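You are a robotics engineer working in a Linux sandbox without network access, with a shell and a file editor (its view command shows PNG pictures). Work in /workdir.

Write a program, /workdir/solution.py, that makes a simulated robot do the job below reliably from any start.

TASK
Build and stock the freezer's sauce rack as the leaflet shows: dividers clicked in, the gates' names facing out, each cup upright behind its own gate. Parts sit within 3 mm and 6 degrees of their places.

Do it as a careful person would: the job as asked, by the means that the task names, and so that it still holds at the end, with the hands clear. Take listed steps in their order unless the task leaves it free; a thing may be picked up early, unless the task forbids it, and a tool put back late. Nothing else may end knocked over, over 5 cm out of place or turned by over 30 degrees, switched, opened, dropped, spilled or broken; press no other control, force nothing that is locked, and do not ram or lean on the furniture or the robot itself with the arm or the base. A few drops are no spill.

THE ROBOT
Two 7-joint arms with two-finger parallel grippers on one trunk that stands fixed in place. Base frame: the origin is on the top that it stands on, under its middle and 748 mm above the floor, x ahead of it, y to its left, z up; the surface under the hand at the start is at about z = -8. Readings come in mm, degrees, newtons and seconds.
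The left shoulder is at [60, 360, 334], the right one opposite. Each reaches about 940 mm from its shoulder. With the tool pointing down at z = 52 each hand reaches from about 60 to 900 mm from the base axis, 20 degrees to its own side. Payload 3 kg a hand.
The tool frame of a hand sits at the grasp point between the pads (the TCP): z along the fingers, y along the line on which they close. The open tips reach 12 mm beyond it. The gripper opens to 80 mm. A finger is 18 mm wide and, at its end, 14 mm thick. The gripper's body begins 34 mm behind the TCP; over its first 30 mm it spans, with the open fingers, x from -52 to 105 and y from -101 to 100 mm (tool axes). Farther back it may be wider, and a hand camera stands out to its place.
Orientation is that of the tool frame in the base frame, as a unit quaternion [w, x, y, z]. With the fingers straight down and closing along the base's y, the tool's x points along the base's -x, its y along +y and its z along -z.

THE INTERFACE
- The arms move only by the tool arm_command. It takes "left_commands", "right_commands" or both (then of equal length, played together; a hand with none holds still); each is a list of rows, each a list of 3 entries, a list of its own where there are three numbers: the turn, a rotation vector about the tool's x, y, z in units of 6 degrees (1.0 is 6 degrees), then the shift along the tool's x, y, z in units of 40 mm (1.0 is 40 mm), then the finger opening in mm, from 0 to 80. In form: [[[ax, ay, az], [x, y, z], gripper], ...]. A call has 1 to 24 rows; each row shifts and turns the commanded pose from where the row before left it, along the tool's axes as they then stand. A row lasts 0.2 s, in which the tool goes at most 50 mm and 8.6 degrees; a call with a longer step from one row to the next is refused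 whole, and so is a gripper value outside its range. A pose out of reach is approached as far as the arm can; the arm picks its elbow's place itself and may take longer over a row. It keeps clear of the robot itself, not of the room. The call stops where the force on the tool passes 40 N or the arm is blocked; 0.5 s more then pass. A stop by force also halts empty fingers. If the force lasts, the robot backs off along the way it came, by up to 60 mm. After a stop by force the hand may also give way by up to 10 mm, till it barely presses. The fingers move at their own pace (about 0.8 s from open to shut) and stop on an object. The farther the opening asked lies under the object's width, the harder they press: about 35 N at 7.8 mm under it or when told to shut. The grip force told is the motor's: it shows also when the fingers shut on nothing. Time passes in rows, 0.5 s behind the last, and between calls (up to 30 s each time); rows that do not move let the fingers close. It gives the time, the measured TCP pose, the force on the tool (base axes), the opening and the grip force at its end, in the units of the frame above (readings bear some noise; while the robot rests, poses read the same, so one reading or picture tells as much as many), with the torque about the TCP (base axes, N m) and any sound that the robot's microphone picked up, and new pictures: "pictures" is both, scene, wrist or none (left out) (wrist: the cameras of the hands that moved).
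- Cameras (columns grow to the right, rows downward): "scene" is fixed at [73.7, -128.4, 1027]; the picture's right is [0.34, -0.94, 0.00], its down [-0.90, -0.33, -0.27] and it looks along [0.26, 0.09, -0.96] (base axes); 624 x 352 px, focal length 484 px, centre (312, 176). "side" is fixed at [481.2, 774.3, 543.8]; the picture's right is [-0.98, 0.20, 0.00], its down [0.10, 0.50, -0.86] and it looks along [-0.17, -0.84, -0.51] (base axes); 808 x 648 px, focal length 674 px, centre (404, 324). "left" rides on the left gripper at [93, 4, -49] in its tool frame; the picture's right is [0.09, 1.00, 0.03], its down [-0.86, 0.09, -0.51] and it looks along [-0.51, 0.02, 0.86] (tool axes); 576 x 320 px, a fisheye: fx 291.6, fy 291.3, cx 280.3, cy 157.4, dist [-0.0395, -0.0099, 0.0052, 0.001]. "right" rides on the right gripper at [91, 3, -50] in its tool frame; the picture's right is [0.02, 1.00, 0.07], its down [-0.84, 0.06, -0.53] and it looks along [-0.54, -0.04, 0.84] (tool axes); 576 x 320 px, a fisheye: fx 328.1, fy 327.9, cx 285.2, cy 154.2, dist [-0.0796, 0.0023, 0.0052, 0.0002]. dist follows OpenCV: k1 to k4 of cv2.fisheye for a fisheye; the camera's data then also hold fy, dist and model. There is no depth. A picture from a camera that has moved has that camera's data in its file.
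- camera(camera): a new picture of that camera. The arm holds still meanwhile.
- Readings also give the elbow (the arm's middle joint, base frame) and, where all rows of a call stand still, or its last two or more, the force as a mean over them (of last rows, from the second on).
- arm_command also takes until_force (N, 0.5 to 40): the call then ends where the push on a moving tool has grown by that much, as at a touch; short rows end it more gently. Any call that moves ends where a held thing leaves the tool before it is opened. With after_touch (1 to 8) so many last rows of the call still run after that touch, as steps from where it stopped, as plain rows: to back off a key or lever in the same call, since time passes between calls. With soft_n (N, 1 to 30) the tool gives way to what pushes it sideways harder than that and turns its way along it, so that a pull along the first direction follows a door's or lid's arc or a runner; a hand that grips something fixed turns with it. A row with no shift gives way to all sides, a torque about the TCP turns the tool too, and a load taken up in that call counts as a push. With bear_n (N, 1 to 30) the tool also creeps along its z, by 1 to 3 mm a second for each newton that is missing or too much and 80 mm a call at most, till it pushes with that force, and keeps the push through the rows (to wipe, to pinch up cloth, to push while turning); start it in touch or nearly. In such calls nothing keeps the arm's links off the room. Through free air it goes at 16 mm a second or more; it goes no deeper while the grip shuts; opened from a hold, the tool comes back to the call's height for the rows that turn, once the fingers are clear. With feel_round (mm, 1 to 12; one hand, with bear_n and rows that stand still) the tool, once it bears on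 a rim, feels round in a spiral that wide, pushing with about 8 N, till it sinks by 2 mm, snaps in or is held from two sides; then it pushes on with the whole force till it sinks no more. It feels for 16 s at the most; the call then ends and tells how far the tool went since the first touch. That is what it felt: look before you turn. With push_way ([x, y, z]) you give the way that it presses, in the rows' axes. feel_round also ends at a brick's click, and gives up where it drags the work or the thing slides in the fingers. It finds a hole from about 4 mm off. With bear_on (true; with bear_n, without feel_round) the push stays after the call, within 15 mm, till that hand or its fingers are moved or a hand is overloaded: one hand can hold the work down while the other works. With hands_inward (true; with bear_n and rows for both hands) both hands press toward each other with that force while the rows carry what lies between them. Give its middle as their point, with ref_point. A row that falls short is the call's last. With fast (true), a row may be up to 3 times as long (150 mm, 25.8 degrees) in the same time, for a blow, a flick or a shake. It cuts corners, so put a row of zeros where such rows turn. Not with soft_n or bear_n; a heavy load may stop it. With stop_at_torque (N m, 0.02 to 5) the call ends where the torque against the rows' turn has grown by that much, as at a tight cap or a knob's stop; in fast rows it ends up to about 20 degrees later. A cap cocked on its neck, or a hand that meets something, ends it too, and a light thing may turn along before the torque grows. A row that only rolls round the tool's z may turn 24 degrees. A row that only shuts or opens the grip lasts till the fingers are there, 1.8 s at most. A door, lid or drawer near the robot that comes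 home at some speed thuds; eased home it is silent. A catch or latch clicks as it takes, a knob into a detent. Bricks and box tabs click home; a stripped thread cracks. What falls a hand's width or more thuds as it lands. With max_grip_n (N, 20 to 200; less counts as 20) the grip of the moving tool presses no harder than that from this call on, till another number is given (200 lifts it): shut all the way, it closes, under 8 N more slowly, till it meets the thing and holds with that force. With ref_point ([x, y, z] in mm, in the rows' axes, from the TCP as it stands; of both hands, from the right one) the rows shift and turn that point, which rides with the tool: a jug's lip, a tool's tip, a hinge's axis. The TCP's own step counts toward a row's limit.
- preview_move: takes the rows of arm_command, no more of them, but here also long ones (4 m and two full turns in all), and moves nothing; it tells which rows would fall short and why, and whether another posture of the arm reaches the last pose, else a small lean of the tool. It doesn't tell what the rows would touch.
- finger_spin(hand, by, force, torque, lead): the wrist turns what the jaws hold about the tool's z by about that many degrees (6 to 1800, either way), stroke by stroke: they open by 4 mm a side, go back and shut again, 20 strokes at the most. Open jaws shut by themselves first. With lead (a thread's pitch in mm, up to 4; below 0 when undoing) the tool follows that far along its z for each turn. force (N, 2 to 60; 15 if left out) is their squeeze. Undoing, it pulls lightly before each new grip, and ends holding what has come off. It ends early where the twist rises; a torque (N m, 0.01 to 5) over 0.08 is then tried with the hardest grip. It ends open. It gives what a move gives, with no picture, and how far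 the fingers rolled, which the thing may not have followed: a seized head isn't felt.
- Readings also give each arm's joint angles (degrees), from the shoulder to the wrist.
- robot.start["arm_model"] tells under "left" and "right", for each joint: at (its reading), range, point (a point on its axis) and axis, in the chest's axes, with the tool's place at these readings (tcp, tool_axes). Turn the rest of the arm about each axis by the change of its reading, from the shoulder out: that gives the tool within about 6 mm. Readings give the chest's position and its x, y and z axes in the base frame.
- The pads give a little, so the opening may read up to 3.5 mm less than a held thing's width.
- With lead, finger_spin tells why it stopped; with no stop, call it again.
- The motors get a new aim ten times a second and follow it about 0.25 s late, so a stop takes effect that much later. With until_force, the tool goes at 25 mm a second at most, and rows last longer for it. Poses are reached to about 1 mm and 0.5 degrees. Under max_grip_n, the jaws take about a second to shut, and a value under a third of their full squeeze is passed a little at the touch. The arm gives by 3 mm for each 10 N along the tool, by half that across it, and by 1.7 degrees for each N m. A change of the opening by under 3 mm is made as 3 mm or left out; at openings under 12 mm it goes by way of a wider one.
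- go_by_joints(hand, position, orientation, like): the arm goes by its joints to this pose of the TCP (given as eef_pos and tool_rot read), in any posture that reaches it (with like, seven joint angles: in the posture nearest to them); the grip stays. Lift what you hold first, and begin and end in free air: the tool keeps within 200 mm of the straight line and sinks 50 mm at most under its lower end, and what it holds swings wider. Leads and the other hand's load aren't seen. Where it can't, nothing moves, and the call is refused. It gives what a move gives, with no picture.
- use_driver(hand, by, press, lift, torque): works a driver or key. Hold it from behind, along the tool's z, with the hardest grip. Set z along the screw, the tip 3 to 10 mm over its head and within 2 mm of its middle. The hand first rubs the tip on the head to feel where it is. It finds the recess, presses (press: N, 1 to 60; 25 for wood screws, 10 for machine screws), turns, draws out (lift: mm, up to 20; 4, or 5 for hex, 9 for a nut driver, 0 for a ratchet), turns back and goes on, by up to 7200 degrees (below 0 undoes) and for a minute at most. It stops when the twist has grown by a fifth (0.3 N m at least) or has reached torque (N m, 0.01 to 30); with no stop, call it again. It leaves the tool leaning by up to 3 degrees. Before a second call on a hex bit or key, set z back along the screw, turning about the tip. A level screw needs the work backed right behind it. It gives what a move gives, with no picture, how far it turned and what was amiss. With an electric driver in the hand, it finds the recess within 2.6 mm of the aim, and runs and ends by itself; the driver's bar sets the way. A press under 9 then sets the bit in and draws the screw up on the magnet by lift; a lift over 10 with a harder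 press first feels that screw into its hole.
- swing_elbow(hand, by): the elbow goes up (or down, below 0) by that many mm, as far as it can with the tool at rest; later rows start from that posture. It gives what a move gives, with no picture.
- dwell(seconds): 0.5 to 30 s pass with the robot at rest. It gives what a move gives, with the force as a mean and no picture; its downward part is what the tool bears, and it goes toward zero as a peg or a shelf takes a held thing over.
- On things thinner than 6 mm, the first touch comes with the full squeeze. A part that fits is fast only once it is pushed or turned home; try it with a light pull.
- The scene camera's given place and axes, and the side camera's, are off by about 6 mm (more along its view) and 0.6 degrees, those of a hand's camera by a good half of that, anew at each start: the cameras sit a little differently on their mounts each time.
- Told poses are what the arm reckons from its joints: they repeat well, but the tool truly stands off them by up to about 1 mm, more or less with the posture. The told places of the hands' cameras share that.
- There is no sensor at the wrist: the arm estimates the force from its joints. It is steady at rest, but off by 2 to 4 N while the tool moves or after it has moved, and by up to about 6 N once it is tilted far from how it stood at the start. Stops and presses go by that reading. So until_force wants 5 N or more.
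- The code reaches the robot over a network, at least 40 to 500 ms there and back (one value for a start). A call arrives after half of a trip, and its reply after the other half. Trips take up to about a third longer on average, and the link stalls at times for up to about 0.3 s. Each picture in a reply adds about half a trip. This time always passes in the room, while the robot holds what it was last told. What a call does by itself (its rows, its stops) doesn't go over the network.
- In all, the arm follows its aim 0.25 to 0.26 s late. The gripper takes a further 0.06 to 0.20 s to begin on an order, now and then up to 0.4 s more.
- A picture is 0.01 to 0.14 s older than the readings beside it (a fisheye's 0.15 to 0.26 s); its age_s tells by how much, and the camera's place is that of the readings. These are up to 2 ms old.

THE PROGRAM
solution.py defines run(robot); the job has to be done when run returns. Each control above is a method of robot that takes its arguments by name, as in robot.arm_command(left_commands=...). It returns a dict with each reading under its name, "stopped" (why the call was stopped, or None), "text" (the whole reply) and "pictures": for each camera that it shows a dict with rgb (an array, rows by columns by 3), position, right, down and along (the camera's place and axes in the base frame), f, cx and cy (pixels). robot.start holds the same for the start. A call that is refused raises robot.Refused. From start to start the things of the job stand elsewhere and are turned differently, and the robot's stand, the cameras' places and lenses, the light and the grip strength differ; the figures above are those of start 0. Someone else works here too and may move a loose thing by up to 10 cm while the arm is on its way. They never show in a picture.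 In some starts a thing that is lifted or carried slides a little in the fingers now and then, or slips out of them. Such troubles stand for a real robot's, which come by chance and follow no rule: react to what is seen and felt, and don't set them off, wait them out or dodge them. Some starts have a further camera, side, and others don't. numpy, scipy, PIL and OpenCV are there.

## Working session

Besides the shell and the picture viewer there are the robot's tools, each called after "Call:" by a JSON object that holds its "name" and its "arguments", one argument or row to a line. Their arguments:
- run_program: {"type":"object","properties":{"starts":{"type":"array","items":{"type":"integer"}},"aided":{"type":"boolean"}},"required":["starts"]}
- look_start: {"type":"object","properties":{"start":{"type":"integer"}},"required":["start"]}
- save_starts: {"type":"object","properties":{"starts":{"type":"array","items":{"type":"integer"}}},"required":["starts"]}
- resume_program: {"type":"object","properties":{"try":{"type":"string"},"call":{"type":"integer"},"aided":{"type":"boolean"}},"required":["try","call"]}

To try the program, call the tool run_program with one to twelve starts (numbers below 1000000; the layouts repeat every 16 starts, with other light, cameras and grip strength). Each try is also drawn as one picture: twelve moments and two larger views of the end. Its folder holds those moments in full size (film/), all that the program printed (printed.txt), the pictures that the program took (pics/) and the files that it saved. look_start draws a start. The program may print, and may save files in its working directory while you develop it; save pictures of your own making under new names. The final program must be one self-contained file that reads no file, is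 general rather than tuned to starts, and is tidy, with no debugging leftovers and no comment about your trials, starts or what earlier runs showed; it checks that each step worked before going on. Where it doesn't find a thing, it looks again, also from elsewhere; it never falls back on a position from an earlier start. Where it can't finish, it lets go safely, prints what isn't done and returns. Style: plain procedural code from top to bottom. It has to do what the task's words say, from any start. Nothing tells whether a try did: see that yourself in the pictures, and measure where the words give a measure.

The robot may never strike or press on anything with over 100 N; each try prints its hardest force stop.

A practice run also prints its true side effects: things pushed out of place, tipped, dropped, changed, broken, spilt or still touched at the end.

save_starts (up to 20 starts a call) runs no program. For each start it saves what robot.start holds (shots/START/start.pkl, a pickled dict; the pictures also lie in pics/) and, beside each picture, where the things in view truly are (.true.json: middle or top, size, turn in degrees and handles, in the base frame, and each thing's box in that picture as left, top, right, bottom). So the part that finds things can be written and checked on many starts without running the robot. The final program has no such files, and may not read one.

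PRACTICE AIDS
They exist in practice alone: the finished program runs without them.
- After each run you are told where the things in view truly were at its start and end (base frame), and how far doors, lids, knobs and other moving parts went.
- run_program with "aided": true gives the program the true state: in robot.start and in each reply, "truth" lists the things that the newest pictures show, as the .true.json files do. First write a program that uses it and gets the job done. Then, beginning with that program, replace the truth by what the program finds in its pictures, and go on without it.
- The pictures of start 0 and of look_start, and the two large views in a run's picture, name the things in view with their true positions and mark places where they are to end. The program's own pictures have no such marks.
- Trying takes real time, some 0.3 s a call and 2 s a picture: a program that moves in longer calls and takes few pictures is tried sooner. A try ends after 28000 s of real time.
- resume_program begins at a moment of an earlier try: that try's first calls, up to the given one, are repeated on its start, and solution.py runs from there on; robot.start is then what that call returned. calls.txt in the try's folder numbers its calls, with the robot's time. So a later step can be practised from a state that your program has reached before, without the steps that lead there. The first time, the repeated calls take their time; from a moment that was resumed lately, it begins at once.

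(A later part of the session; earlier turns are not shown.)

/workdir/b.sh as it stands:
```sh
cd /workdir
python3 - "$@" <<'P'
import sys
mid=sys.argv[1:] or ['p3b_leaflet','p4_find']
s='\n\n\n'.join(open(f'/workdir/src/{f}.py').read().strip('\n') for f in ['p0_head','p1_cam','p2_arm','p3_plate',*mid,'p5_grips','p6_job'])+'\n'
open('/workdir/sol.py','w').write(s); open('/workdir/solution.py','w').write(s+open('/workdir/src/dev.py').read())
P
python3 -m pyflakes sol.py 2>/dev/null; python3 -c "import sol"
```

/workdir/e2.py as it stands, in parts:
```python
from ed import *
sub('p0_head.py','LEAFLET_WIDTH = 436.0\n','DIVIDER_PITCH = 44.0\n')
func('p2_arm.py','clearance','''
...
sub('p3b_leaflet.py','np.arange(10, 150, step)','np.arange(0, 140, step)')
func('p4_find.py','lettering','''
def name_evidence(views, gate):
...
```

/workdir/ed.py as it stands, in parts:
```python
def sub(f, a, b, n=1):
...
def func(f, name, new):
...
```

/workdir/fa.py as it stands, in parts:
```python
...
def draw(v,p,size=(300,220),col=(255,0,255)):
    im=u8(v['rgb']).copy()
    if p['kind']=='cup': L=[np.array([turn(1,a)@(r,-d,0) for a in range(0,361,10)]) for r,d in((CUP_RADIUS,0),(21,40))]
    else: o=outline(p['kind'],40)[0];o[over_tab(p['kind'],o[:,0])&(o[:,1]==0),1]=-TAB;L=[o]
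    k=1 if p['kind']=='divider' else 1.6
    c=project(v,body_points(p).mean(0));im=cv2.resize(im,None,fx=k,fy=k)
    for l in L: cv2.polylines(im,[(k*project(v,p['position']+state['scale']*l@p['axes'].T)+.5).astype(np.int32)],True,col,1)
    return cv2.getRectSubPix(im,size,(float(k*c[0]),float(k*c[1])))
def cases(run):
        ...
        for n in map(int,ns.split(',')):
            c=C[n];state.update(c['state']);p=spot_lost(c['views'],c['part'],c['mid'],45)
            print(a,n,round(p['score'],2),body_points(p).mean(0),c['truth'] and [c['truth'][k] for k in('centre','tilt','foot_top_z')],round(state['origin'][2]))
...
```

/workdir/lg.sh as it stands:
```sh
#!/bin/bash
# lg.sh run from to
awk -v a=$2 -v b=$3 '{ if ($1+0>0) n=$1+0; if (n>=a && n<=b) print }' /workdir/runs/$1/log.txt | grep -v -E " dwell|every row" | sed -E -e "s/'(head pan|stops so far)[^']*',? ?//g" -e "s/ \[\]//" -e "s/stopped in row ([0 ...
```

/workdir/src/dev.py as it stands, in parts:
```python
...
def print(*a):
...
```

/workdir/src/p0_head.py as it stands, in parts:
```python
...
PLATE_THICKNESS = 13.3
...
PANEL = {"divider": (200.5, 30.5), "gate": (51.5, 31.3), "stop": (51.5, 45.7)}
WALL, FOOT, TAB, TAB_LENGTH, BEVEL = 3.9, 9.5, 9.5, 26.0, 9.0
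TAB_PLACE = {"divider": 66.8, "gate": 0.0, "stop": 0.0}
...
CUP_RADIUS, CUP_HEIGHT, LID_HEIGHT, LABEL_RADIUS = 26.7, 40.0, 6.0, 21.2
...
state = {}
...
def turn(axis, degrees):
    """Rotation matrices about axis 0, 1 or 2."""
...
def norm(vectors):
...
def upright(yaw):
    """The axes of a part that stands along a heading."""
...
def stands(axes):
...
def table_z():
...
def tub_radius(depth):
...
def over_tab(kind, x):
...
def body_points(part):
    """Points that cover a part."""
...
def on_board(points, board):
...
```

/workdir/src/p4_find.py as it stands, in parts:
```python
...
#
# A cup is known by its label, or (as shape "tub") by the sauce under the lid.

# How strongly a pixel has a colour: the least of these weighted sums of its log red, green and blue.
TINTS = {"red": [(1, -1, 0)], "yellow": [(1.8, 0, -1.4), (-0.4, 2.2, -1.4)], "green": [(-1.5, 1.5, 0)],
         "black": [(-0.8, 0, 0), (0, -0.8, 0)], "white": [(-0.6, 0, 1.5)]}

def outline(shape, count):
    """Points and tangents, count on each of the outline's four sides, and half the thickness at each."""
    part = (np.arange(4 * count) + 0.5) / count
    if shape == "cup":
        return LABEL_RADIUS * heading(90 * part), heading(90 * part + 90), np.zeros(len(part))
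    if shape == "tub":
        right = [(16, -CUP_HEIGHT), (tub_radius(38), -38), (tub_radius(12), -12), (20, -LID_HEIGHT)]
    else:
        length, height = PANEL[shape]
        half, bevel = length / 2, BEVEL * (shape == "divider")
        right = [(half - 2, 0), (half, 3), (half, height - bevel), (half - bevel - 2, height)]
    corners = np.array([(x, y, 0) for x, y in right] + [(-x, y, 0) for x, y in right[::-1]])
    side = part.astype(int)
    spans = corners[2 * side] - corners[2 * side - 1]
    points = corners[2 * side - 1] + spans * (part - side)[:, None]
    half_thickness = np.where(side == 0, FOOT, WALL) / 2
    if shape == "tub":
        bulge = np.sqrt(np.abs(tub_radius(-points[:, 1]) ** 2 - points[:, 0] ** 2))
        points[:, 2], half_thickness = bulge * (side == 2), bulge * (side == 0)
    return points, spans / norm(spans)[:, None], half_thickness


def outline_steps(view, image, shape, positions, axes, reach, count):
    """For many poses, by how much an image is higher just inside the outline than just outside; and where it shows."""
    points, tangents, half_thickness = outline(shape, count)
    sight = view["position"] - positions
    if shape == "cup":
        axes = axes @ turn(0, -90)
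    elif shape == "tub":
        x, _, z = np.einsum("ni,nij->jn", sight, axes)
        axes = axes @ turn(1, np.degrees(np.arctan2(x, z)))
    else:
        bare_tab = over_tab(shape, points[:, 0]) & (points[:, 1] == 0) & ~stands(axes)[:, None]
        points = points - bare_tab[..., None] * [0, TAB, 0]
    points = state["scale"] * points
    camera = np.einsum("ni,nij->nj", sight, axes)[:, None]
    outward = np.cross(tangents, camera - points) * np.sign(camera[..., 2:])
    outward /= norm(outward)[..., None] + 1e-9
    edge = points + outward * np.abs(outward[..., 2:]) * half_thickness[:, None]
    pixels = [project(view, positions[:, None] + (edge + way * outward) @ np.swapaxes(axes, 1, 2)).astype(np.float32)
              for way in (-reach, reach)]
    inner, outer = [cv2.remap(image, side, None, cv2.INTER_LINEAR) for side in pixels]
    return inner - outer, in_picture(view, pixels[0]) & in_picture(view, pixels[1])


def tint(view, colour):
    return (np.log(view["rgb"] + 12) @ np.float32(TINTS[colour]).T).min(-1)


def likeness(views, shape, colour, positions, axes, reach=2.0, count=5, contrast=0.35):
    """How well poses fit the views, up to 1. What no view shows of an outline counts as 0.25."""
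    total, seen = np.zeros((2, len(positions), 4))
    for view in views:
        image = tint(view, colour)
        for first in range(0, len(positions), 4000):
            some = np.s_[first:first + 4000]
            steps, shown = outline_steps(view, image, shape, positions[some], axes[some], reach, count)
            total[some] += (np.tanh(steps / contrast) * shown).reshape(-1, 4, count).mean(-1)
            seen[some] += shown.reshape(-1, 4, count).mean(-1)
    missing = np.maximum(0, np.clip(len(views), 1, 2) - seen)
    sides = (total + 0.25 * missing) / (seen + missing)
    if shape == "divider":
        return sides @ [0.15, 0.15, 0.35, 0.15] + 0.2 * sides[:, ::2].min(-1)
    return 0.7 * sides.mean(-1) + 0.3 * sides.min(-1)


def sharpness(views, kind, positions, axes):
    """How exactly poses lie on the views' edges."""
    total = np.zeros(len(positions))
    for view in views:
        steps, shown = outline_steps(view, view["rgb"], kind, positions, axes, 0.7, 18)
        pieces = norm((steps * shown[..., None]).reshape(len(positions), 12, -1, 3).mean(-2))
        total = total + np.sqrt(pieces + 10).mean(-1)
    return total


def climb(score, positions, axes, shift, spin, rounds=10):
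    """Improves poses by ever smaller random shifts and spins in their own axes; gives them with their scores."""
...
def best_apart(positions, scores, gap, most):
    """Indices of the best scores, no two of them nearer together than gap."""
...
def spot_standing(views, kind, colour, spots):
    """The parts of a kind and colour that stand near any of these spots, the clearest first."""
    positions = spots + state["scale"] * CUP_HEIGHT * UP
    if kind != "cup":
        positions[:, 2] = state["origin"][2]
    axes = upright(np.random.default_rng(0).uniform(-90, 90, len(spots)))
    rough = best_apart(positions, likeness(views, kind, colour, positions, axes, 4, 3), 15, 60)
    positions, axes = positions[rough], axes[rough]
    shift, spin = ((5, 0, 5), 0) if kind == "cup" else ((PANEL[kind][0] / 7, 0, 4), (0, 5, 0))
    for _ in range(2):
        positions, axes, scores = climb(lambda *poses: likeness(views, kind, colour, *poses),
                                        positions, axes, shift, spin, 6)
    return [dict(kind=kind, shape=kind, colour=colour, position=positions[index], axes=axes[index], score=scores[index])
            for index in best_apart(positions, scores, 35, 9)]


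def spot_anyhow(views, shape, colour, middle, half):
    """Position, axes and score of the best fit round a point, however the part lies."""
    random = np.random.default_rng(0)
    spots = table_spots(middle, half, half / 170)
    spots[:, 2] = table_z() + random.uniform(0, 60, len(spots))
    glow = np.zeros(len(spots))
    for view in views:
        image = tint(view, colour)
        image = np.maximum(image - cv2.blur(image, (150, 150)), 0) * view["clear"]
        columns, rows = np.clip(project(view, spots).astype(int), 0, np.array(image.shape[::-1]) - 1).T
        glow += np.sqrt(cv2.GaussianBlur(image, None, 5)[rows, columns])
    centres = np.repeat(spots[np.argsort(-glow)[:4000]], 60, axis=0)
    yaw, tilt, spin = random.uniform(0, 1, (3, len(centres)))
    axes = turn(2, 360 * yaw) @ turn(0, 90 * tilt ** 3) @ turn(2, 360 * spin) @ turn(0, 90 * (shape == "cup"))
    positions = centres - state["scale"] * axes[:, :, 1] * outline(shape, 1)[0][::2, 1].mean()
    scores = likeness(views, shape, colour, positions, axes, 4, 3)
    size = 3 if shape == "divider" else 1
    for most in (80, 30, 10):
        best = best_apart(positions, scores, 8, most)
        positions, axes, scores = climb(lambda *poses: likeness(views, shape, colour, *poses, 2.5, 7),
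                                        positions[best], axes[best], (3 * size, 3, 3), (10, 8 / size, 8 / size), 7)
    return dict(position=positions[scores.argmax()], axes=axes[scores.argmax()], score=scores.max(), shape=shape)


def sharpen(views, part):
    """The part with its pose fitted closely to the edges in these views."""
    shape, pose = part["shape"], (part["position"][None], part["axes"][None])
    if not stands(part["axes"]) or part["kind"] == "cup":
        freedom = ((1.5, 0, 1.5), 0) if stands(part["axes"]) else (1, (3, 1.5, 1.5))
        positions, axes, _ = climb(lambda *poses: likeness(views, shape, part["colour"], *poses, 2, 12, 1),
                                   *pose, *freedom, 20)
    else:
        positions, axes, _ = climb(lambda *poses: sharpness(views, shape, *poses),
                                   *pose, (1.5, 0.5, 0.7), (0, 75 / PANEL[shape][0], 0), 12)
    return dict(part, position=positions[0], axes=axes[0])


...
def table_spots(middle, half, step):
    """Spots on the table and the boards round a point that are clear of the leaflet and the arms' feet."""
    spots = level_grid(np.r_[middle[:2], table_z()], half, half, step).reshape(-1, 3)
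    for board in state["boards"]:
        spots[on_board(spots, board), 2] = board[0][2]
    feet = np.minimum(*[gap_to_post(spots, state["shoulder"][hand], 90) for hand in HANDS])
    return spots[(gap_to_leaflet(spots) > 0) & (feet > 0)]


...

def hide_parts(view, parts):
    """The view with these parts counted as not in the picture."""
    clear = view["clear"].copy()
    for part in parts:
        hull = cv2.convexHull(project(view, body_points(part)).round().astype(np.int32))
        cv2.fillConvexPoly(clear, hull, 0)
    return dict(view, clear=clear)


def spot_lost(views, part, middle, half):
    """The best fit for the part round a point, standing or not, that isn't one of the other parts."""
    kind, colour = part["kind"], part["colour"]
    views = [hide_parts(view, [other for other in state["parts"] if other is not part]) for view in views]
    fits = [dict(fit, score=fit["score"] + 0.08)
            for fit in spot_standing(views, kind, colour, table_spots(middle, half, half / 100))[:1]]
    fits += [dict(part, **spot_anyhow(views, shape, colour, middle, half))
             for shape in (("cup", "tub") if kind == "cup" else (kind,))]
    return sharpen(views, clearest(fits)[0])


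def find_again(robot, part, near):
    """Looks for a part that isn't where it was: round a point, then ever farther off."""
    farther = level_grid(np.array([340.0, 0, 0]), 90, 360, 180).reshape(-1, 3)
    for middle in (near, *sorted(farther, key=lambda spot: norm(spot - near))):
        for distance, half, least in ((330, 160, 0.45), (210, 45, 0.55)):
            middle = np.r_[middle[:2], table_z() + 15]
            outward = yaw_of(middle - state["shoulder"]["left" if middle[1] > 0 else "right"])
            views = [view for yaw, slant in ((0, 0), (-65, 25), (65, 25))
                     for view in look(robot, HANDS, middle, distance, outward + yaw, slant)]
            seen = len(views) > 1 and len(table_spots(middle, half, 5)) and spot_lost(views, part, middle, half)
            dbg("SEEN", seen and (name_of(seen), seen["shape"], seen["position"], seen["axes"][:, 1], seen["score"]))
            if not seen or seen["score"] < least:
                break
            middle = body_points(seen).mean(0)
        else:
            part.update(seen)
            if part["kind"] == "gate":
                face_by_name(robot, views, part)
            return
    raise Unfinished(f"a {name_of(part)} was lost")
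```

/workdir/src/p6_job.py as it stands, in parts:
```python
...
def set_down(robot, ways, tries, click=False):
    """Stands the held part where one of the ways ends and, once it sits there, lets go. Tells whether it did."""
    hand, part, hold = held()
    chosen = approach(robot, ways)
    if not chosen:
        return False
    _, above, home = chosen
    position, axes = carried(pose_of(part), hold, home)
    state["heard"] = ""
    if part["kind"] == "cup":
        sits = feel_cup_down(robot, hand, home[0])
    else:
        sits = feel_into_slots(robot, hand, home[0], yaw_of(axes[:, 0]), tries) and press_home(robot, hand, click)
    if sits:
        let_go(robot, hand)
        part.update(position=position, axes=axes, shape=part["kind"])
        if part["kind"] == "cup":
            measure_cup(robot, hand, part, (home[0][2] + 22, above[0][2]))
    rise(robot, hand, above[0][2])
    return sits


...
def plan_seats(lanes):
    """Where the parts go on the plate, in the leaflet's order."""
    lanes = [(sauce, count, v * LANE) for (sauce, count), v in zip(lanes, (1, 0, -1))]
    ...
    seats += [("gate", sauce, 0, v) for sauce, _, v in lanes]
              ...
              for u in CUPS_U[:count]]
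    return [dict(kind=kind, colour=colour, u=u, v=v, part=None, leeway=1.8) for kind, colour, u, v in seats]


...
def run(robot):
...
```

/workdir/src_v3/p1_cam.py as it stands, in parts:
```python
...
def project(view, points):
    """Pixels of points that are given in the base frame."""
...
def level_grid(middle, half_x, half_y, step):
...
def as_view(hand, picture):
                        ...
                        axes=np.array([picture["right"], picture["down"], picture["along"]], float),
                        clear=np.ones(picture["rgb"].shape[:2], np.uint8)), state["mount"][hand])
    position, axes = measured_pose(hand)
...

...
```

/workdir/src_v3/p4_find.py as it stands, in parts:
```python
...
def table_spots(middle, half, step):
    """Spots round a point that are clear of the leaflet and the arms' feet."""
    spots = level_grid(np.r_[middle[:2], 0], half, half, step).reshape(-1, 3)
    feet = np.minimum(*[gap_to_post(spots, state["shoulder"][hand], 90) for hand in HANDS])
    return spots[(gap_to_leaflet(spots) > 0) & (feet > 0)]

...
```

View /workdir/v/a.png

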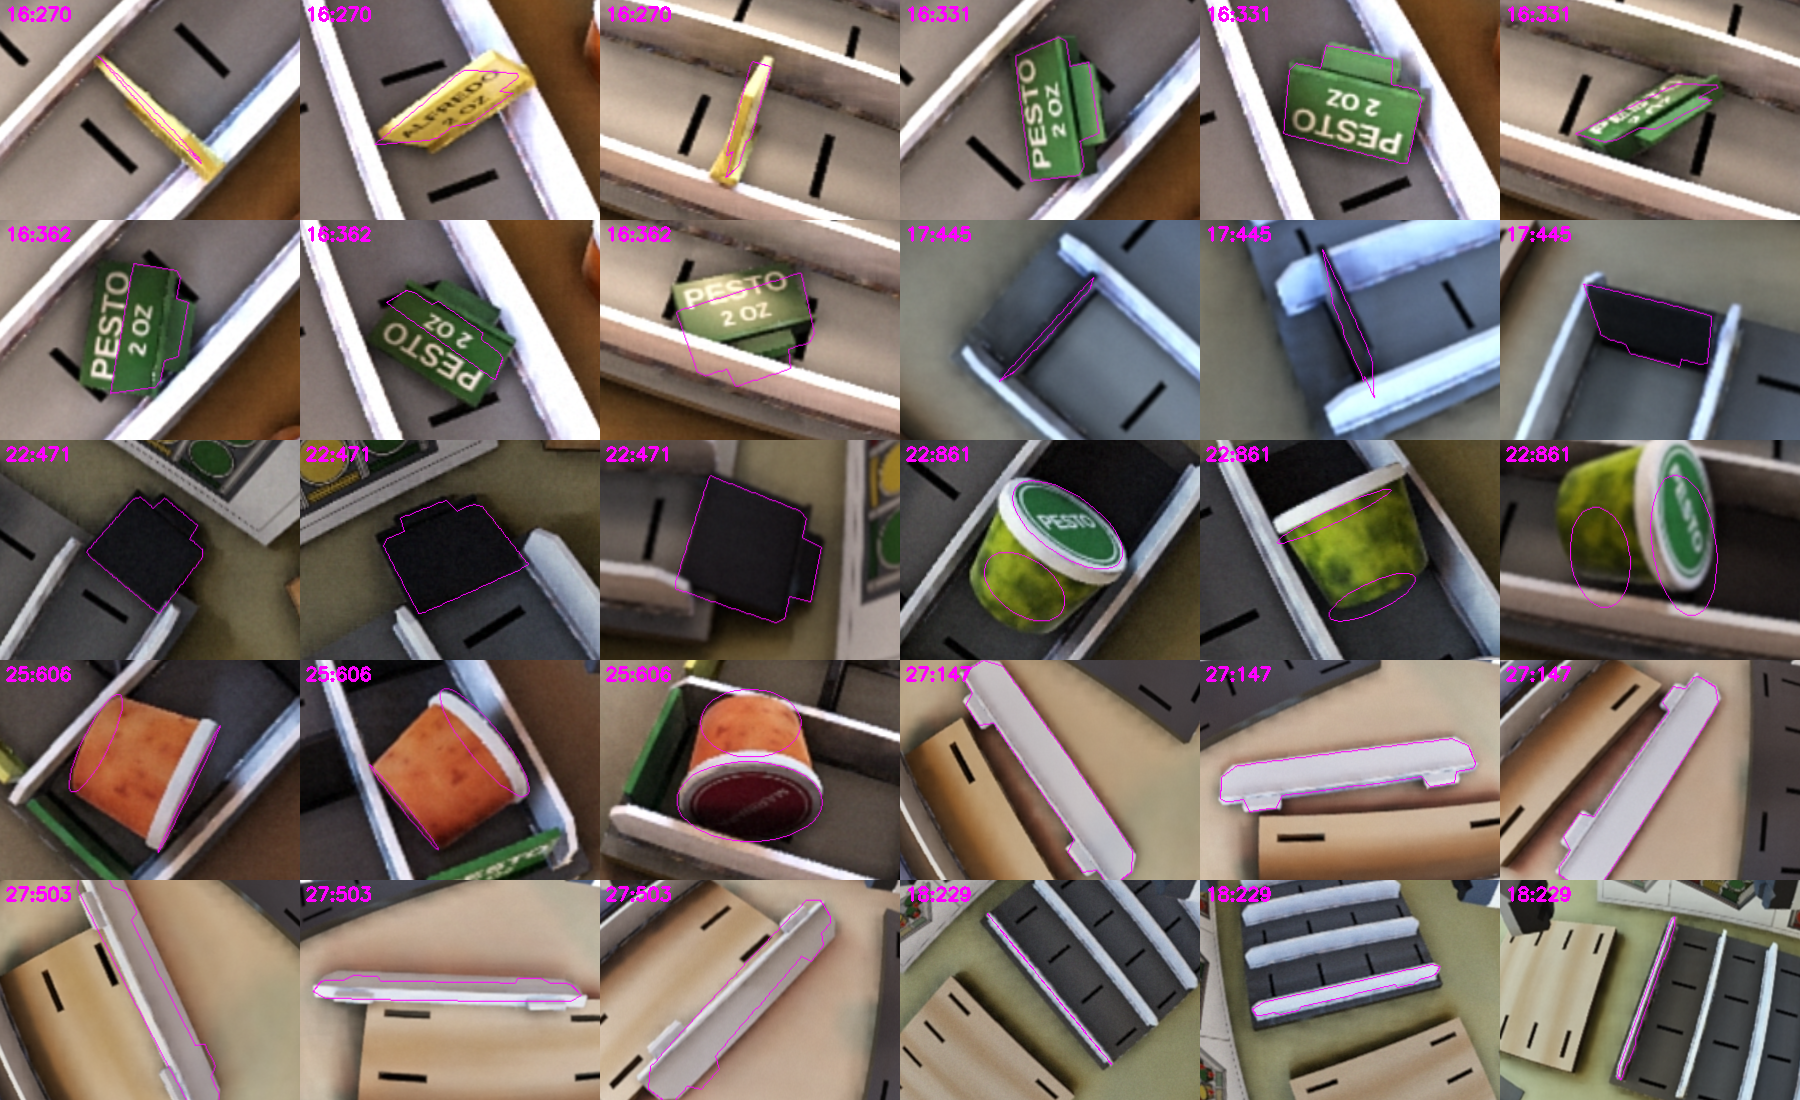

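```bash
cd /workdir && export W=130; ./lg.sh 015_start27 150 154; echo; ./lg.sh 015_start16 273 297 | grep -v "rise\|preview"; echo; ./lg.sh 015_start18 331 352| grep -v "rise\|preview"; echo; ./lg.sh 015_start18 374 396| grep -v "rise\|preview"; python3 ev.py 015_start27 | sed -n 15,22p;  python3 ev.py 015_start27 | tail -3
```

```text
150 261.9 arm r pick_up [202.6,156.6,89.3] F [1.3,0.8,1.6] o 59.1 0.0 
151 265.5 arm r pick_up [202.8,156.4,16.3] F [0.1,3.3,3.3] o 59.1 0.1 
152 266.7 arm r pick_up [202.9,156.7,16.3] F [0.9,2.6,3.1] o 59.1 0.0 ["TOUCH
153 267.5 arm r pick_up [202.9,156.6,16.3] F [0.9,2.8,2.8] o 59.1 0.0 
154 268.5 arm r let_go [202.8,156.5,16.3] F [0.6,3.0,1.5] o 65.1 0.1 

273 camera right look
274 458.9 go_ r approach [321.5,-58.2,123.7] F [-2.3,0.6,0.9] o 79.9 0.1 
276 460.4 arm r pick_up [321.5,-58.3,123.7] F [-2.2,0.5,1.1] o 25.3 0.0 
277 463.9 arm r pick_up [321.8,-58.4,57.6] F [-1.0,-0.6,3.0] o 25.3 0.1 
278 467.3 arm r pick_up [322.5,-58.6,42.7] F [-1.2,-0.9,3.2] o 25.3 0.1 
279 468.4 arm r close_on [322.5,-58.5,42.2] F [-1.2,-0.9,2.0] o 3.9 40.0 
280 469.8 arm r pick_up [322.0,-58.7,58.3] F [-0.5,0.0,1.4] o 3.9 40.0 
282 474.4 go_ r approach [232.1,-14.3,111.0] F [-1.4,0.8,-1.5] o 3.9 39.5 
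284 475.4 arm r lower_till_touch [231.9,-14.2,110.9] F [-1.4,0.7,-1.5] o 3.9 39.7 
285 480.3 arm r lower_till_touch [230.8,-13.0,46.2] F [-0.9,1.2,-0.5] o 3.9 39.7 ["TOUCH
287 482.0 arm r lower_till_touch [237.1,-15.3,60.0] F [0.6,1.4,-2.2] o 3.9 40.2 
288 483.8 arm r lower_till_touch [237.4,-13.1,49.4] F [-0.2,4.1,-1.3] o 3.9 40.0 ["TOUCH
290 485.5 arm r lower_till_touch [232.9,-15.4,54.6] F [-0.7,5.9,0.7] o 3.9 39.9 
291 487.0 arm r lower_till_touch [232.5,-13.3,48.1] F [-1.0,0.5,-0.9] o 3.9 40.0 ["TOUCH
293 488.7 arm r lower_till_touch [232.1,-12.6,54.9] F [0.9,-1.0,-2.0] o 3.9 39.7 
294 490.6 arm r lower_till_touch [231.4,-11.7,40.5] F [-2.4,1.5,1.2] o 3.9 40.6 ["TOUCH
295 491.8 arm r press_home [231.2,-11.2,38.8] F [-2.0,-0.1,8.1] o 3.9 39.8 
296 492.6 arm r press_home [231.2,-11.2,38.8] F [-1.4,0.7,5.1] o 3.9 40.4 
297 494.1 arm r let_go [231.1,-11.2,38.7] F [0.6,-2.4,-0.6] o 11.9 0.0 

331 557.3 go_ r approach [330.4,0.3,250.1] F [3.9,-1.2,1.6] o 50.6 32.7 
333 558.6 arm l approach [455.3,415.7,377.7] F [1.4,-0.5,1.1] o 21.8 0.1 
334 562.5 go_ l approach [395.9,91.5,330.9] F [1.9,-0.2,-0.2] o 21.8 0.0 
335 567.9 arm l hand_over [331.4,19.0,261.2] F [1.2,-0.3,-0.3] o 21.8 0.1 
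336 569.0 arm l close_on [331.7,19.1,261.1] F [2.2,-0.6,-1.7] o 3.8 33.0 
337 570.4 arm r let_go [330.5,0.4,249.8] F [4.2,-0.4,1.1] o 56.6 0.1 
338 573.4 arm r hand_over [395.4,-100.6,238.6] F [2.5,0.1,1.7] o 56.6 0.0 
339 576.6 go_ r park [456.2,-415.6,377.4] F [1.3,2.2,-1.3] o 56.6 0.1 
340 579.2 go_ l approach [357.1,162.6,123.2] F [0.5,-1.2,0.0] o 3.8 33.6 
341 581.3 go_ l approach [233.3,131.8,116.6] F [0.9,-1.5,-0.5] o 3.8 33.1 
343 582.2 arm l lower_till_touch [233.4,131.8,116.5] F [0.6,-1.5,-0.5] o 3.8 33.1 
344 587.8 arm l lower_till_touch [233.2,131.5,37.2] F [1.4,-1.7,-1.2] o 3.8 33.1 
345 588.9 arm l press_home [232.9,131.5,36.6] F [0.8,7.6,17.0] o 3.8 32.8 
346 589.7 arm l press_home [232.9,131.4,36.8] F [1.7,2.9,3.5] o 3.8 33.1 
347 591.6 arm l let_go [232.9,131.4,36.7] F [1.7,-1.6,-1.2] o 11.8 0.0 
349 596.4 go_ l park [358.5,252.1,102.6] F [0.6,-1.8,0.6] o 11.8 0.1 
350 599.8 go_ l park [455.1,415.5,377.2] F [0.7,-1.0,0.8] o 11.8 0.1 
351 602.3 go_ r approach [503.7,-137.5,111.0] F [1.2,0.6,-0.1] o 56.6 0.0 

374 634.7 arm r pick_up [483.4,-300.5,110.9] F [2.1,1.8,-1.9] o 23.7 0.1 
375 638.5 arm r pick_up [483.5,-300.6,32.4] F [0.7,0.2,-0.3] o 23.7 0.0 
376 639.7 arm r close_on [483.5,-300.6,32.4] F [0.8,0.6,-0.5] o 3.8 32.8 
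377 641.1 arm r pick_up [483.4,-300.5,47.6] F [1.5,0.6,-1.5] o 3.8 32.7 
379 644.9 go_ r approach [248.5,8.6,110.9] F [2.4,0.9,-0.8] o 3.8 32.8 
381 645.8 arm r lower_till_touch [248.7,8.5,110.8] F [3.3,0.6,-0.8] o 3.8 33.1 
382 649.7 arm r lower_till_touch [248.9,8.9,61.4] F [2.0,1.3,0.8] o 3.8 33.0 ["TOUCH
384 651.3 arm r lower_till_touch [253.4,9.8,75.3] F [-0.3,1.4,-0.3] o 3.8 32.3 
385 653.1 arm r lower_till_touch [253.1,10.4,61.6] F [1.0,1.7,-0.7] o 3.8 33.0 ["TOUCH
387 654.7 arm r lower_till_touch [248.6,7.5,66.5] F [1.8,1.4,-1.3] o 3.8 32.8 
388 655.9 arm r lower_till_touch [248.3,8.1,61.3] F [1.9,1.2,0.9] o 3.8 33.3 ["TOUCH
390 657.5 arm r lower_till_touch [248.4,10.9,66.3] F [1.0,1.6,-1.2] o 3.8 32.9 
391 658.8 arm r lower_till_touch [248.2,10.9,61.7] F [1.6,0.8,-0.4] o 3.8 32.8 ["TOUCH
393 660.3 arm r lower_till_touch [248.6,6.2,66.3] F [1.2,1.3,-1.6] o 3.8 32.8 
394 662.8 arm r lower_till_touch [248.6,6.6,40.5] F [1.7,1.6,0.5] o 3.8 32.9 ["TOUCH
395 664.0 arm r press_home [249.0,7.0,40.4] F [0.0,-2.1,11.6] o 3.8 32.9 
396 664.7 arm r press_home [249.0,7.1,40.4] F [1.1,0.7,3.5] o 3.8 33.5 
 pick950 o3.8 DROP0.0 S969(yg 0.84 t0/0 e1) S978(yg 0.94 t0/0 e1)
 pick1001 o3.8 DROP0.26 S1027(gg 0.89 t91/90 e3) S1038(gg 0.93 t87/90 e3)
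 pick1044 o39.5 lay1050 S1066(gg 0.82 t90/90 e1) S1075(gg 0.84 t87/90 e2)
 pick1078 o3.8 lay1084 S1099(gg 0.81 t87/90 e0) S1108(gg 0.85 t88/90 e1)
 pick1111 o3.8 lay1117 S1132(gg 0.82 t87/90 e1) S1141(gg 0.86 t88/90 e1)
 pick1144 o3.8 lay1150 S1165(gg 0.83 t87/90 e1) S1174(gg 0.86 t88/90 e2)
 pick1177 o3.8 lay1183 S1198(gg 0.85 t87/90 e2) S1207(gg 0.85 t88/90 e2)
 pick1210 o3.8 lay1216 S1232(gg 0.80 t87/90 e1) S1241(gg 0.85 t89/90 e2)
 pick1637 o3.8 lay1643 S1658(gg 0.84 t87/90 e2) S1667(gg 0.86 t87/90 e2)
 pick1670 o3.8 lay1676 S1692(gg 0.81 t88/90 e1) S1701(gg 0.86 t88/90 e1)
PRINT Not done: the gates don't go into place. Not in the rack: green gate, black stop, black stop, black stop, yellow cup, red cup, red cup, red cup,
```

```bash
cd /workdir && python3 - <<'E'
from ed import *
sub('p0_head.py','3.9, 9.5, 9.5, 26.0, 9.0','3.9, 9.5, 9.5, 28.0, 9.0')
func('p1_cam.py','in_picture','''
def in_picture(view, pixels, distance=0):
    """Which pixels lie in the picture, with nothing known in the way up to that distance."""
    return cv2.remap(view["clear"], pixels.astype(np.float32), None, cv2.INTER_NEAREST) > distance
''')
sub('p1_cam.py','clear=np.ones(picture["rgb"].shape[:2], np.uint8))','clear=np.full(picture["rgb"].shape[:2], 1e4, np.float32), tints={})')
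sub('p4_find.py','''#
# A cup is known by its label, or (as shape "tub") by the sauce under the lid.
''','')
func('p4_find.py','outline','''
def outline(shape, count):
    """Points and tangents, count on each of the outline's four sides, and half the thickness at each."""
    part = (np.arange(4 * count) + 0.5) / count
    if shape == "label":
        ring = turn(1, 90 * part)
        return LABEL_RADIUS * ring[..., 0], -ring[..., 2], np.zeros(len(part))
    if shape == "tub":
        right = [(16, -CUP_HEIGHT), (tub_radius(38), -38), (tub_radius(12), -12), (20, -LID_HEIGHT)]
    else:
        length, height = PANEL[shape]
        half, bevel = length / 2, BEVEL * (shape == "divider")
        right = [(half - 2, 0), (half, 3), (half, height - bevel), (half - bevel - 2, height)]
    corners = np.array([(x, y, 0) for x, y in right] + [(-x, y, 0) for x, y in right[::-1]])
    side = part.astype(int)
    spans = corners[2 * side] - corners[2 * side - 1]
    points = corners[2 * side - 1] + spans * (part - side)[:, None]
    half_thickness = np.where(side == 0, FOOT, WALL) / 2
    if shape == "tub":
        bulge = np.sqrt(np.abs(tub_radius(-points[:, 1]) ** 2 - points[:, 0] ** 2))
        points[:, 2], half_thickness = bulge * (side == 2), bulge * (side == 0)
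    return points, spans / norm(spans)[:, None], half_thickness
''')
func('p4_find.py','outline_steps','''
def silhouette(shape, sight, axes, count):
    """For many poses, the outline's points from the origin, and the outward directions, as seen from a point."""
    if shape == "cup":
        lid_shows = ((sight * axes[..., 1]).sum(-1) > 0.4 * norm(sight))[:, None, None]
        return np.where(lid_shows, *[silhouette(side, sight, axes, count) for side in ("label", "tub")])
    points, tangents, half_thickness = outline(shape, count)
    if shape == "tub":
        x, _, z = np.einsum("ni,nij->jn", sight, axes)
        axes = axes @ turn(1, np.degrees(np.arctan2(x, z)))
    elif shape in PANEL:
        bare_tab = over_tab(shape, points[:, 0]) & (points[:, 1] == 0) & (axes[:, 2, 1:2] < 1 - 1e-9)
        points, half_thickness = points - bare_tab[..., None] * [0, TAB, 0], np.where(bare_tab, WALL / 2, half_thickness)
    points = state["scale"] * points
    camera = np.einsum("ni,nij->nj", sight, axes)[:, None]
    outward = np.cross(tangents, camera - points) * (np.sign(camera[..., 2:]) if shape in PANEL else 1)
    outward /= norm(outward)[..., None] + 1e-9
    edge = points + outward * np.abs(outward[..., 2:]) * half_thickness[..., None]
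    return np.array([edge, outward]) @ np.swapaxes(axes, 1, 2)


def outline_steps(view, image, kind, positions, axes, reach, count):
    """For many poses, by how much an image is higher just inside the outline than just outside; and where it shows."""
    edge, outward = silhouette(kind, view["position"] - positions, axes, count)
    edge = positions[:, None] + edge
    pixels = [project(view, edge + way * outward).astype(np.float32) for way in (-reach, reach)]
    inner, outer = [cv2.remap(image, side, None, cv2.INTER_LINEAR) for side in pixels]
    distance = norm(edge - view["position"]) - 3
    return inner - outer, in_picture(view, pixels[0], distance) & in_picture(view, pixels[1], distance)
''')
func('p4_find.py','tint','''
def tint(view, kind, colour):
    """How strongly each pixel has the colour; for a gate, with its lettering filled in."""
    if (kind, colour) not in view["tints"]:
        image = (np.log(view["rgb"] + 12) @ np.float32(TINTS[colour]).T).min(-1)
        view["tints"][kind, colour] = cv2.morphologyEx(image, cv2.MORPH_CLOSE, np.ones([7 if kind == "gate" else 1] * 2))
    return view["tints"][kind, colour]
''')
s=open('src/p4_find.py').read();a=s.index('def likeness');b=s.index('def sharpness')
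s=s[:a]+s[a:b].replace('shape','kind').replace('rekind','reshape').replace('tint(view, colour)','tint(view, kind, colour)')+s[b:]
open('src/p4_find.py','w').write(s)
sub('p4_find.py','kind=kind, shape=kind,','kind=kind,')
sub('p6_job.py',', shape=part["kind"])',')')
func('p4_find.py','spot_anyhow','''
def floor_z(points):
    """The height of the table or board under points."""
    raised = np.any([on_board(points, board) for board in state["boards"]], axis=0)
    return table_z() + raised * state["scale"] * PLATE_THICKNESS


def unrest(kind, positions, axes):
    """A penalty for poses that sink into what is under them, and a small one for those that don't lie flat on it."""
    if kind == "cup":
        rims = np.array([(CUP_RADIUS, 0, 0), (21, -CUP_HEIGHT, 0)])
        points, lowest = (rims @ turn(1, np.arange(0, 360, 30))).reshape(-1, 3), 24
    else:
        length, height = PANEL[kind]
        points = np.array([(x * length, y, z * thickness) for x, z in product((-0.45, 0.45), (-0.5, 0.5))
                           for y, thickness in ((2, FOOT), (height, WALL))])
        lowest = (FOOT + WALL) / 4
    points = positions[:, None] + state["scale"] * points @ np.swapaxes(axes, 1, 2)
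    floor = floor_z(points)
    sunk, raised = (floor - points[..., 2]).max(1), points[..., 2].mean(1) - floor.max(1) - lowest
    return 0.02 * np.clip(sunk, 0, 15) + 0.012 * np.clip(np.abs(raised), 0, 6)


def fit_freely(views, part, positions, axes):
    """The part in the best pose that is reached from these; each good pose is also tried turned end over end."""
    kind, colour = part["kind"], part["colour"]
    size = 3 if kind == "divider" else 1
    middle = body_points(dict(part, position=0, axes=np.eye(3))).mean(0)
    for most, reach, turns in ((60, 3.5, (0,)), (12, 2.5, (0, 90, 180, 270)), (16, 2, (0,)), (4, 2, (0, 0, 180, 180))):
        centres = np.repeat((positions + axes @ middle)[:most], len(turns), axis=0)
        axes = (axes[:most, None] @ turn(2, turns)).reshape(-1, 3, 3)
        positions, axes, scores = climb(
            lambda *poses: likeness(views, kind, colour, *poses, reach, 7) - unrest(kind, *poses),
            centres - axes @ middle, axes, reach * np.array([size, 1, 1]), reach * np.array([4, 3 / size, 3 / size]), 8)
        positions, axes = positions[np.argsort(-scores)], axes[np.argsort(-scores)]
    return dict(part, position=positions[0], axes=axes[0], score=scores.max())


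def spot_anyhow(views, part, middle, half):
    """The part in the pose round a point that fits best, however it lies."""
    kind, colour = part["kind"], part["colour"]
    random = np.random.default_rng(0)
    spots = table_spots(middle, half, half / 170)
    spots[:, 2] += (20 if kind == "cup" else 3) + 50 * random.uniform(0, 1, len(spots)) ** 3
    glow = np.zeros(len(spots))
    for view in views:
        image = tint(view, kind, colour)
        image = np.maximum(image - cv2.blur(image, (150, 150)), 0) * (view["clear"] > 0)
        columns, rows = np.clip(project(view, spots).astype(int), 0, np.array(image.shape[::-1]) - 1).T
        glow += np.sqrt(cv2.GaussianBlur(image, None, 5)[rows, columns])
    centres = np.repeat(spots[np.argsort(-glow)[:6000]], 40, axis=0)
    yaw, tilt, spin = random.uniform(0, 1, (3, len(centres)))
    axes = turn(2, 360 * yaw) @ turn(0, 90 * tilt ** (1 if kind == "cup" else 2)) @ turn(2, 360 * spin)
    positions = centres - axes @ body_points(dict(part, position=0, axes=np.eye(3))).mean(0)
    best = best_apart(positions, likeness(views, kind, colour, positions, axes, 4, 3), 6, 60)
    return fit_freely(views, part, np.vstack([part["position"], positions[best]]), np.vstack([[part["axes"]], axes[best]]))
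''')
func('p4_find.py','sharpen','''
def sharpen(views, part):
    """The standing part with its pose fitted closely to the edges in these views."""
    kind, pose = part["kind"], (part["position"][None], part["axes"][None])
    if kind == "cup":
        positions, axes, _ = climb(lambda *poses: likeness(views, kind, part["colour"], *poses, 2, 12, 1),
                                   *pose, (1.5, 0, 1.5), 0, 20)
    else:
        positions, axes, _ = climb(lambda *poses: sharpness(views, kind, *poses),
                                   *pose, (1.5, 0.5, 0.7), (0, 75 / PANEL[kind][0], 0), 12)
    return dict(part, position=positions[0], axes=axes[0])
''')
sub('p4_find.py','''    spots = level_grid(np.r_[middle[:2], table_z()], half, half, step).reshape(-1, 3)
    for board in state["boards"]:
        spots[on_board(spots, board), 2] = board[0][2]
''','''    spots = level_grid(np.r_[middle[:2], 0], half, half, step).reshape(-1, 3)
    spots[:, 2] = floor_z(spots)
''')
func('p4_find.py','hide_parts','''
def among_others(view, part):
    """The view with the other parts marked as in the way; those of the same colour also where they are behind."""
    clear = view["clear"].copy()
    for other in state["parts"]:
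        points, covered = body_points(other), np.zeros(clear.shape, np.uint8)
        cv2.fillConvexPoly(covered, cv2.convexHull(project(view, points).round().astype(np.int32)), other is not part)
        rows, columns = np.nonzero(covered)
        nearest = cKDTree(project(view, points)).query(np.column_stack([columns, rows]), 4)[1]
        distances = norm(points - view["position"])[nearest].min(1) * (other["colour"] != part["colour"])
        clear[rows, columns] = np.minimum(clear[rows, columns], distances)
    return dict(view, clear=clear)
''')
func('p4_find.py','spot_lost','''
def spot_lost(views, part, guess, middle, half):
    """The best fit for the part round a point, standing or not, that isn't one of the other parts."""
    views = [among_others(view, part) for view in views]
    seen = spot_anyhow(views, guess, middle, half)
    for standing in spot_standing(views, part["kind"], part["colour"], table_spots(middle, half, half / 100))[:1]:
        if standing["score"] > seen["score"] - 0.03:
            return sharpen(views, standing)
    return dict(seen, axes=upright(0)) if part["kind"] == "cup" and stands(seen["axes"]) else seen
''')
sub('p4_find.py','''        for distance, half, least in''','''        seen = part
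        for distance, half, least in''')
sub('p4_find.py','spot_lost(views, part, middle, half)\n','spot_lost(views, part, seen, middle, half)\n')
sub('p4_find.py','seen["shape"]','seen["kind"]')
E
./b.sh; sed -i "s/spot_lost(c\['views'\],c\['part'\],c\['mid'\],45)/spot_lost(c['views'],c['part'],c['part'],c['mid'],45)/" fa.py
cat > t18.py <<'E'
from fa import *
import time
cv2.setNumThreads(1)
for a in sys.argv[1:]:
    run,*lim=a.split(':');C=cases(run);out=[];seen=None;last=None;t0=time.time();k=0
    for c1,c2 in zip(C[::2],C[1::2]):
        t=c2['truth']
        if not t or lim and c2['n']>int(lim[0]) or last and norm(np.subtract(t['centre'],last['centre']))<3 and t['tilt']==last['tilt']: continue
        last=t;state.update(c2['state']);part=c2['part'];g=dict(part,position=part['position']+[500,0,0]);s='';k+=1
        mid=np.array(t['centre'])+[30,-30,0]
        for c,half in((c1,160),(c2,45)):
            g=spot_lost(c['views'],part,g,mid,half);mid=body_points(g).mean(0)
            cen=g['position']+g['axes'][:,1]*state['scale']*{'cup':-20,'gate':11,'stop':18,'divider':10.5}[g['kind']]
            e=norm(cen-t['centre']);dt=np.degrees(np.arccos(np.clip(g['axes'][2,1],-1,1)))-t['tilt']
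            s+=f" {g['score']:.2f}/{e:.0f}/{dt:.0f}"
        out.append(f"{c2['n']}{part['colour'][0]}{part['kind'][0]}{t['tilt']}{s}"+('!!' if e>3.5 or abs(dt)>7 else ''))
    print(run[9:],' | '.join(out),round((time.time()-t0)/max(k,1)),flush=True)
E
export OMP_NUM_THREADS=1 OPENBLAS_NUM_THREADS=1; (timeout 570 python3 t18.py 015_start{16,17,22} > v/o1.txt 2>&1 & timeout 570 python3 t18.py 015_start{18,25} 015_start27:1110 > v/o2.txt 2>&1; wait); cat v/o1.txt v/o2.txt
```

```text
16 163wd0 0.96/1/0 0.95/2/0 | 270yg41 0.85/2/5 0.87/0/3 | 331gg138 0.76/1/2 0.78/2/3 | 362gg95 0.70/2/2 0.77/1/-1 11
17 149wd0 0.89/4/179 0.87/3/3 | 273yg96 0.95/1/-1 0.98/1/-0 | 336yg96 0.95/1/-0 0.98/0/-1 | 445bs0 0.86/1/0 0.83/2/0 | 581bs94 0.95/0/-0 0.95/1/-0 | 624bs94 0.97/1/-0 0.95/1/-0 10
22 142wd125 0.86/3/-1 0.90/4/5!! | 175wd113 0.92/1/-4 0.93/1/1 | 209wd96 0.98/1/-0 0.99/1/-0 | 278wd96 0.99/1/3 1.00/1/3 | 351wd0 0.89/9/0 0.84/2/177!! | 471bs72 0.67/3/-4 0.73/3/-3 | 503bs76 0.69/9/13 0.73/4/-5!! | 536bs94 0.93/1/-0 0.92/1/-0 | 744rc0 0.96/1/0 0.99/1/0 | 861gc64 0.63/3/-8 0.79/1/-2 9
18 142wd0 0.90/2/4 0.88/3/178!! | 241wd0 0.93/1/0 0.96/1/0 | 272rg96 0.94/2/-0 0.97/2/-0 | 321rg96 0.97/1/-1 0.98/1/-1 | 445bs0 0.96/1/0 0.97/1/0 | 610rc180 0.76/3/-5 0.81/2/-2 11
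25 173wd0 0.93/1/0 0.98/1/0 | 220wd0 0.96/1/0 0.97/1/0 | 352bs94 0.95/2/-1 0.89/2/-1 | 394bs94 0.97/1/-0 0.97/2/-0 | 466bs94 0.95/1/-0 0.96/1/-0 | 519bs94 0.98/1/-0 0.98/2/-0 | 606rc81 0.77/1/-1 0.88/0/-0 | 708rc180 0.88/1/-2 0.90/1/-1 | 851gc0 0.91/1/0 0.98/1/0 10
27 147wd96 0.94/1/-0 0.96/1/-0 | 503wd126 0.78/3/1 0.80/3/1 | 817wd96 0.86/1/0 0.86/1/0 | 860wd96 0.92/2/4 0.98/2/3 | 978yg0 0.74/1/0 0.86/1/0 | 1038gg90 0.73/3/1 0.86/2/0 | 1075gg90 0.75/1/-1 0.81/1/1 10
```

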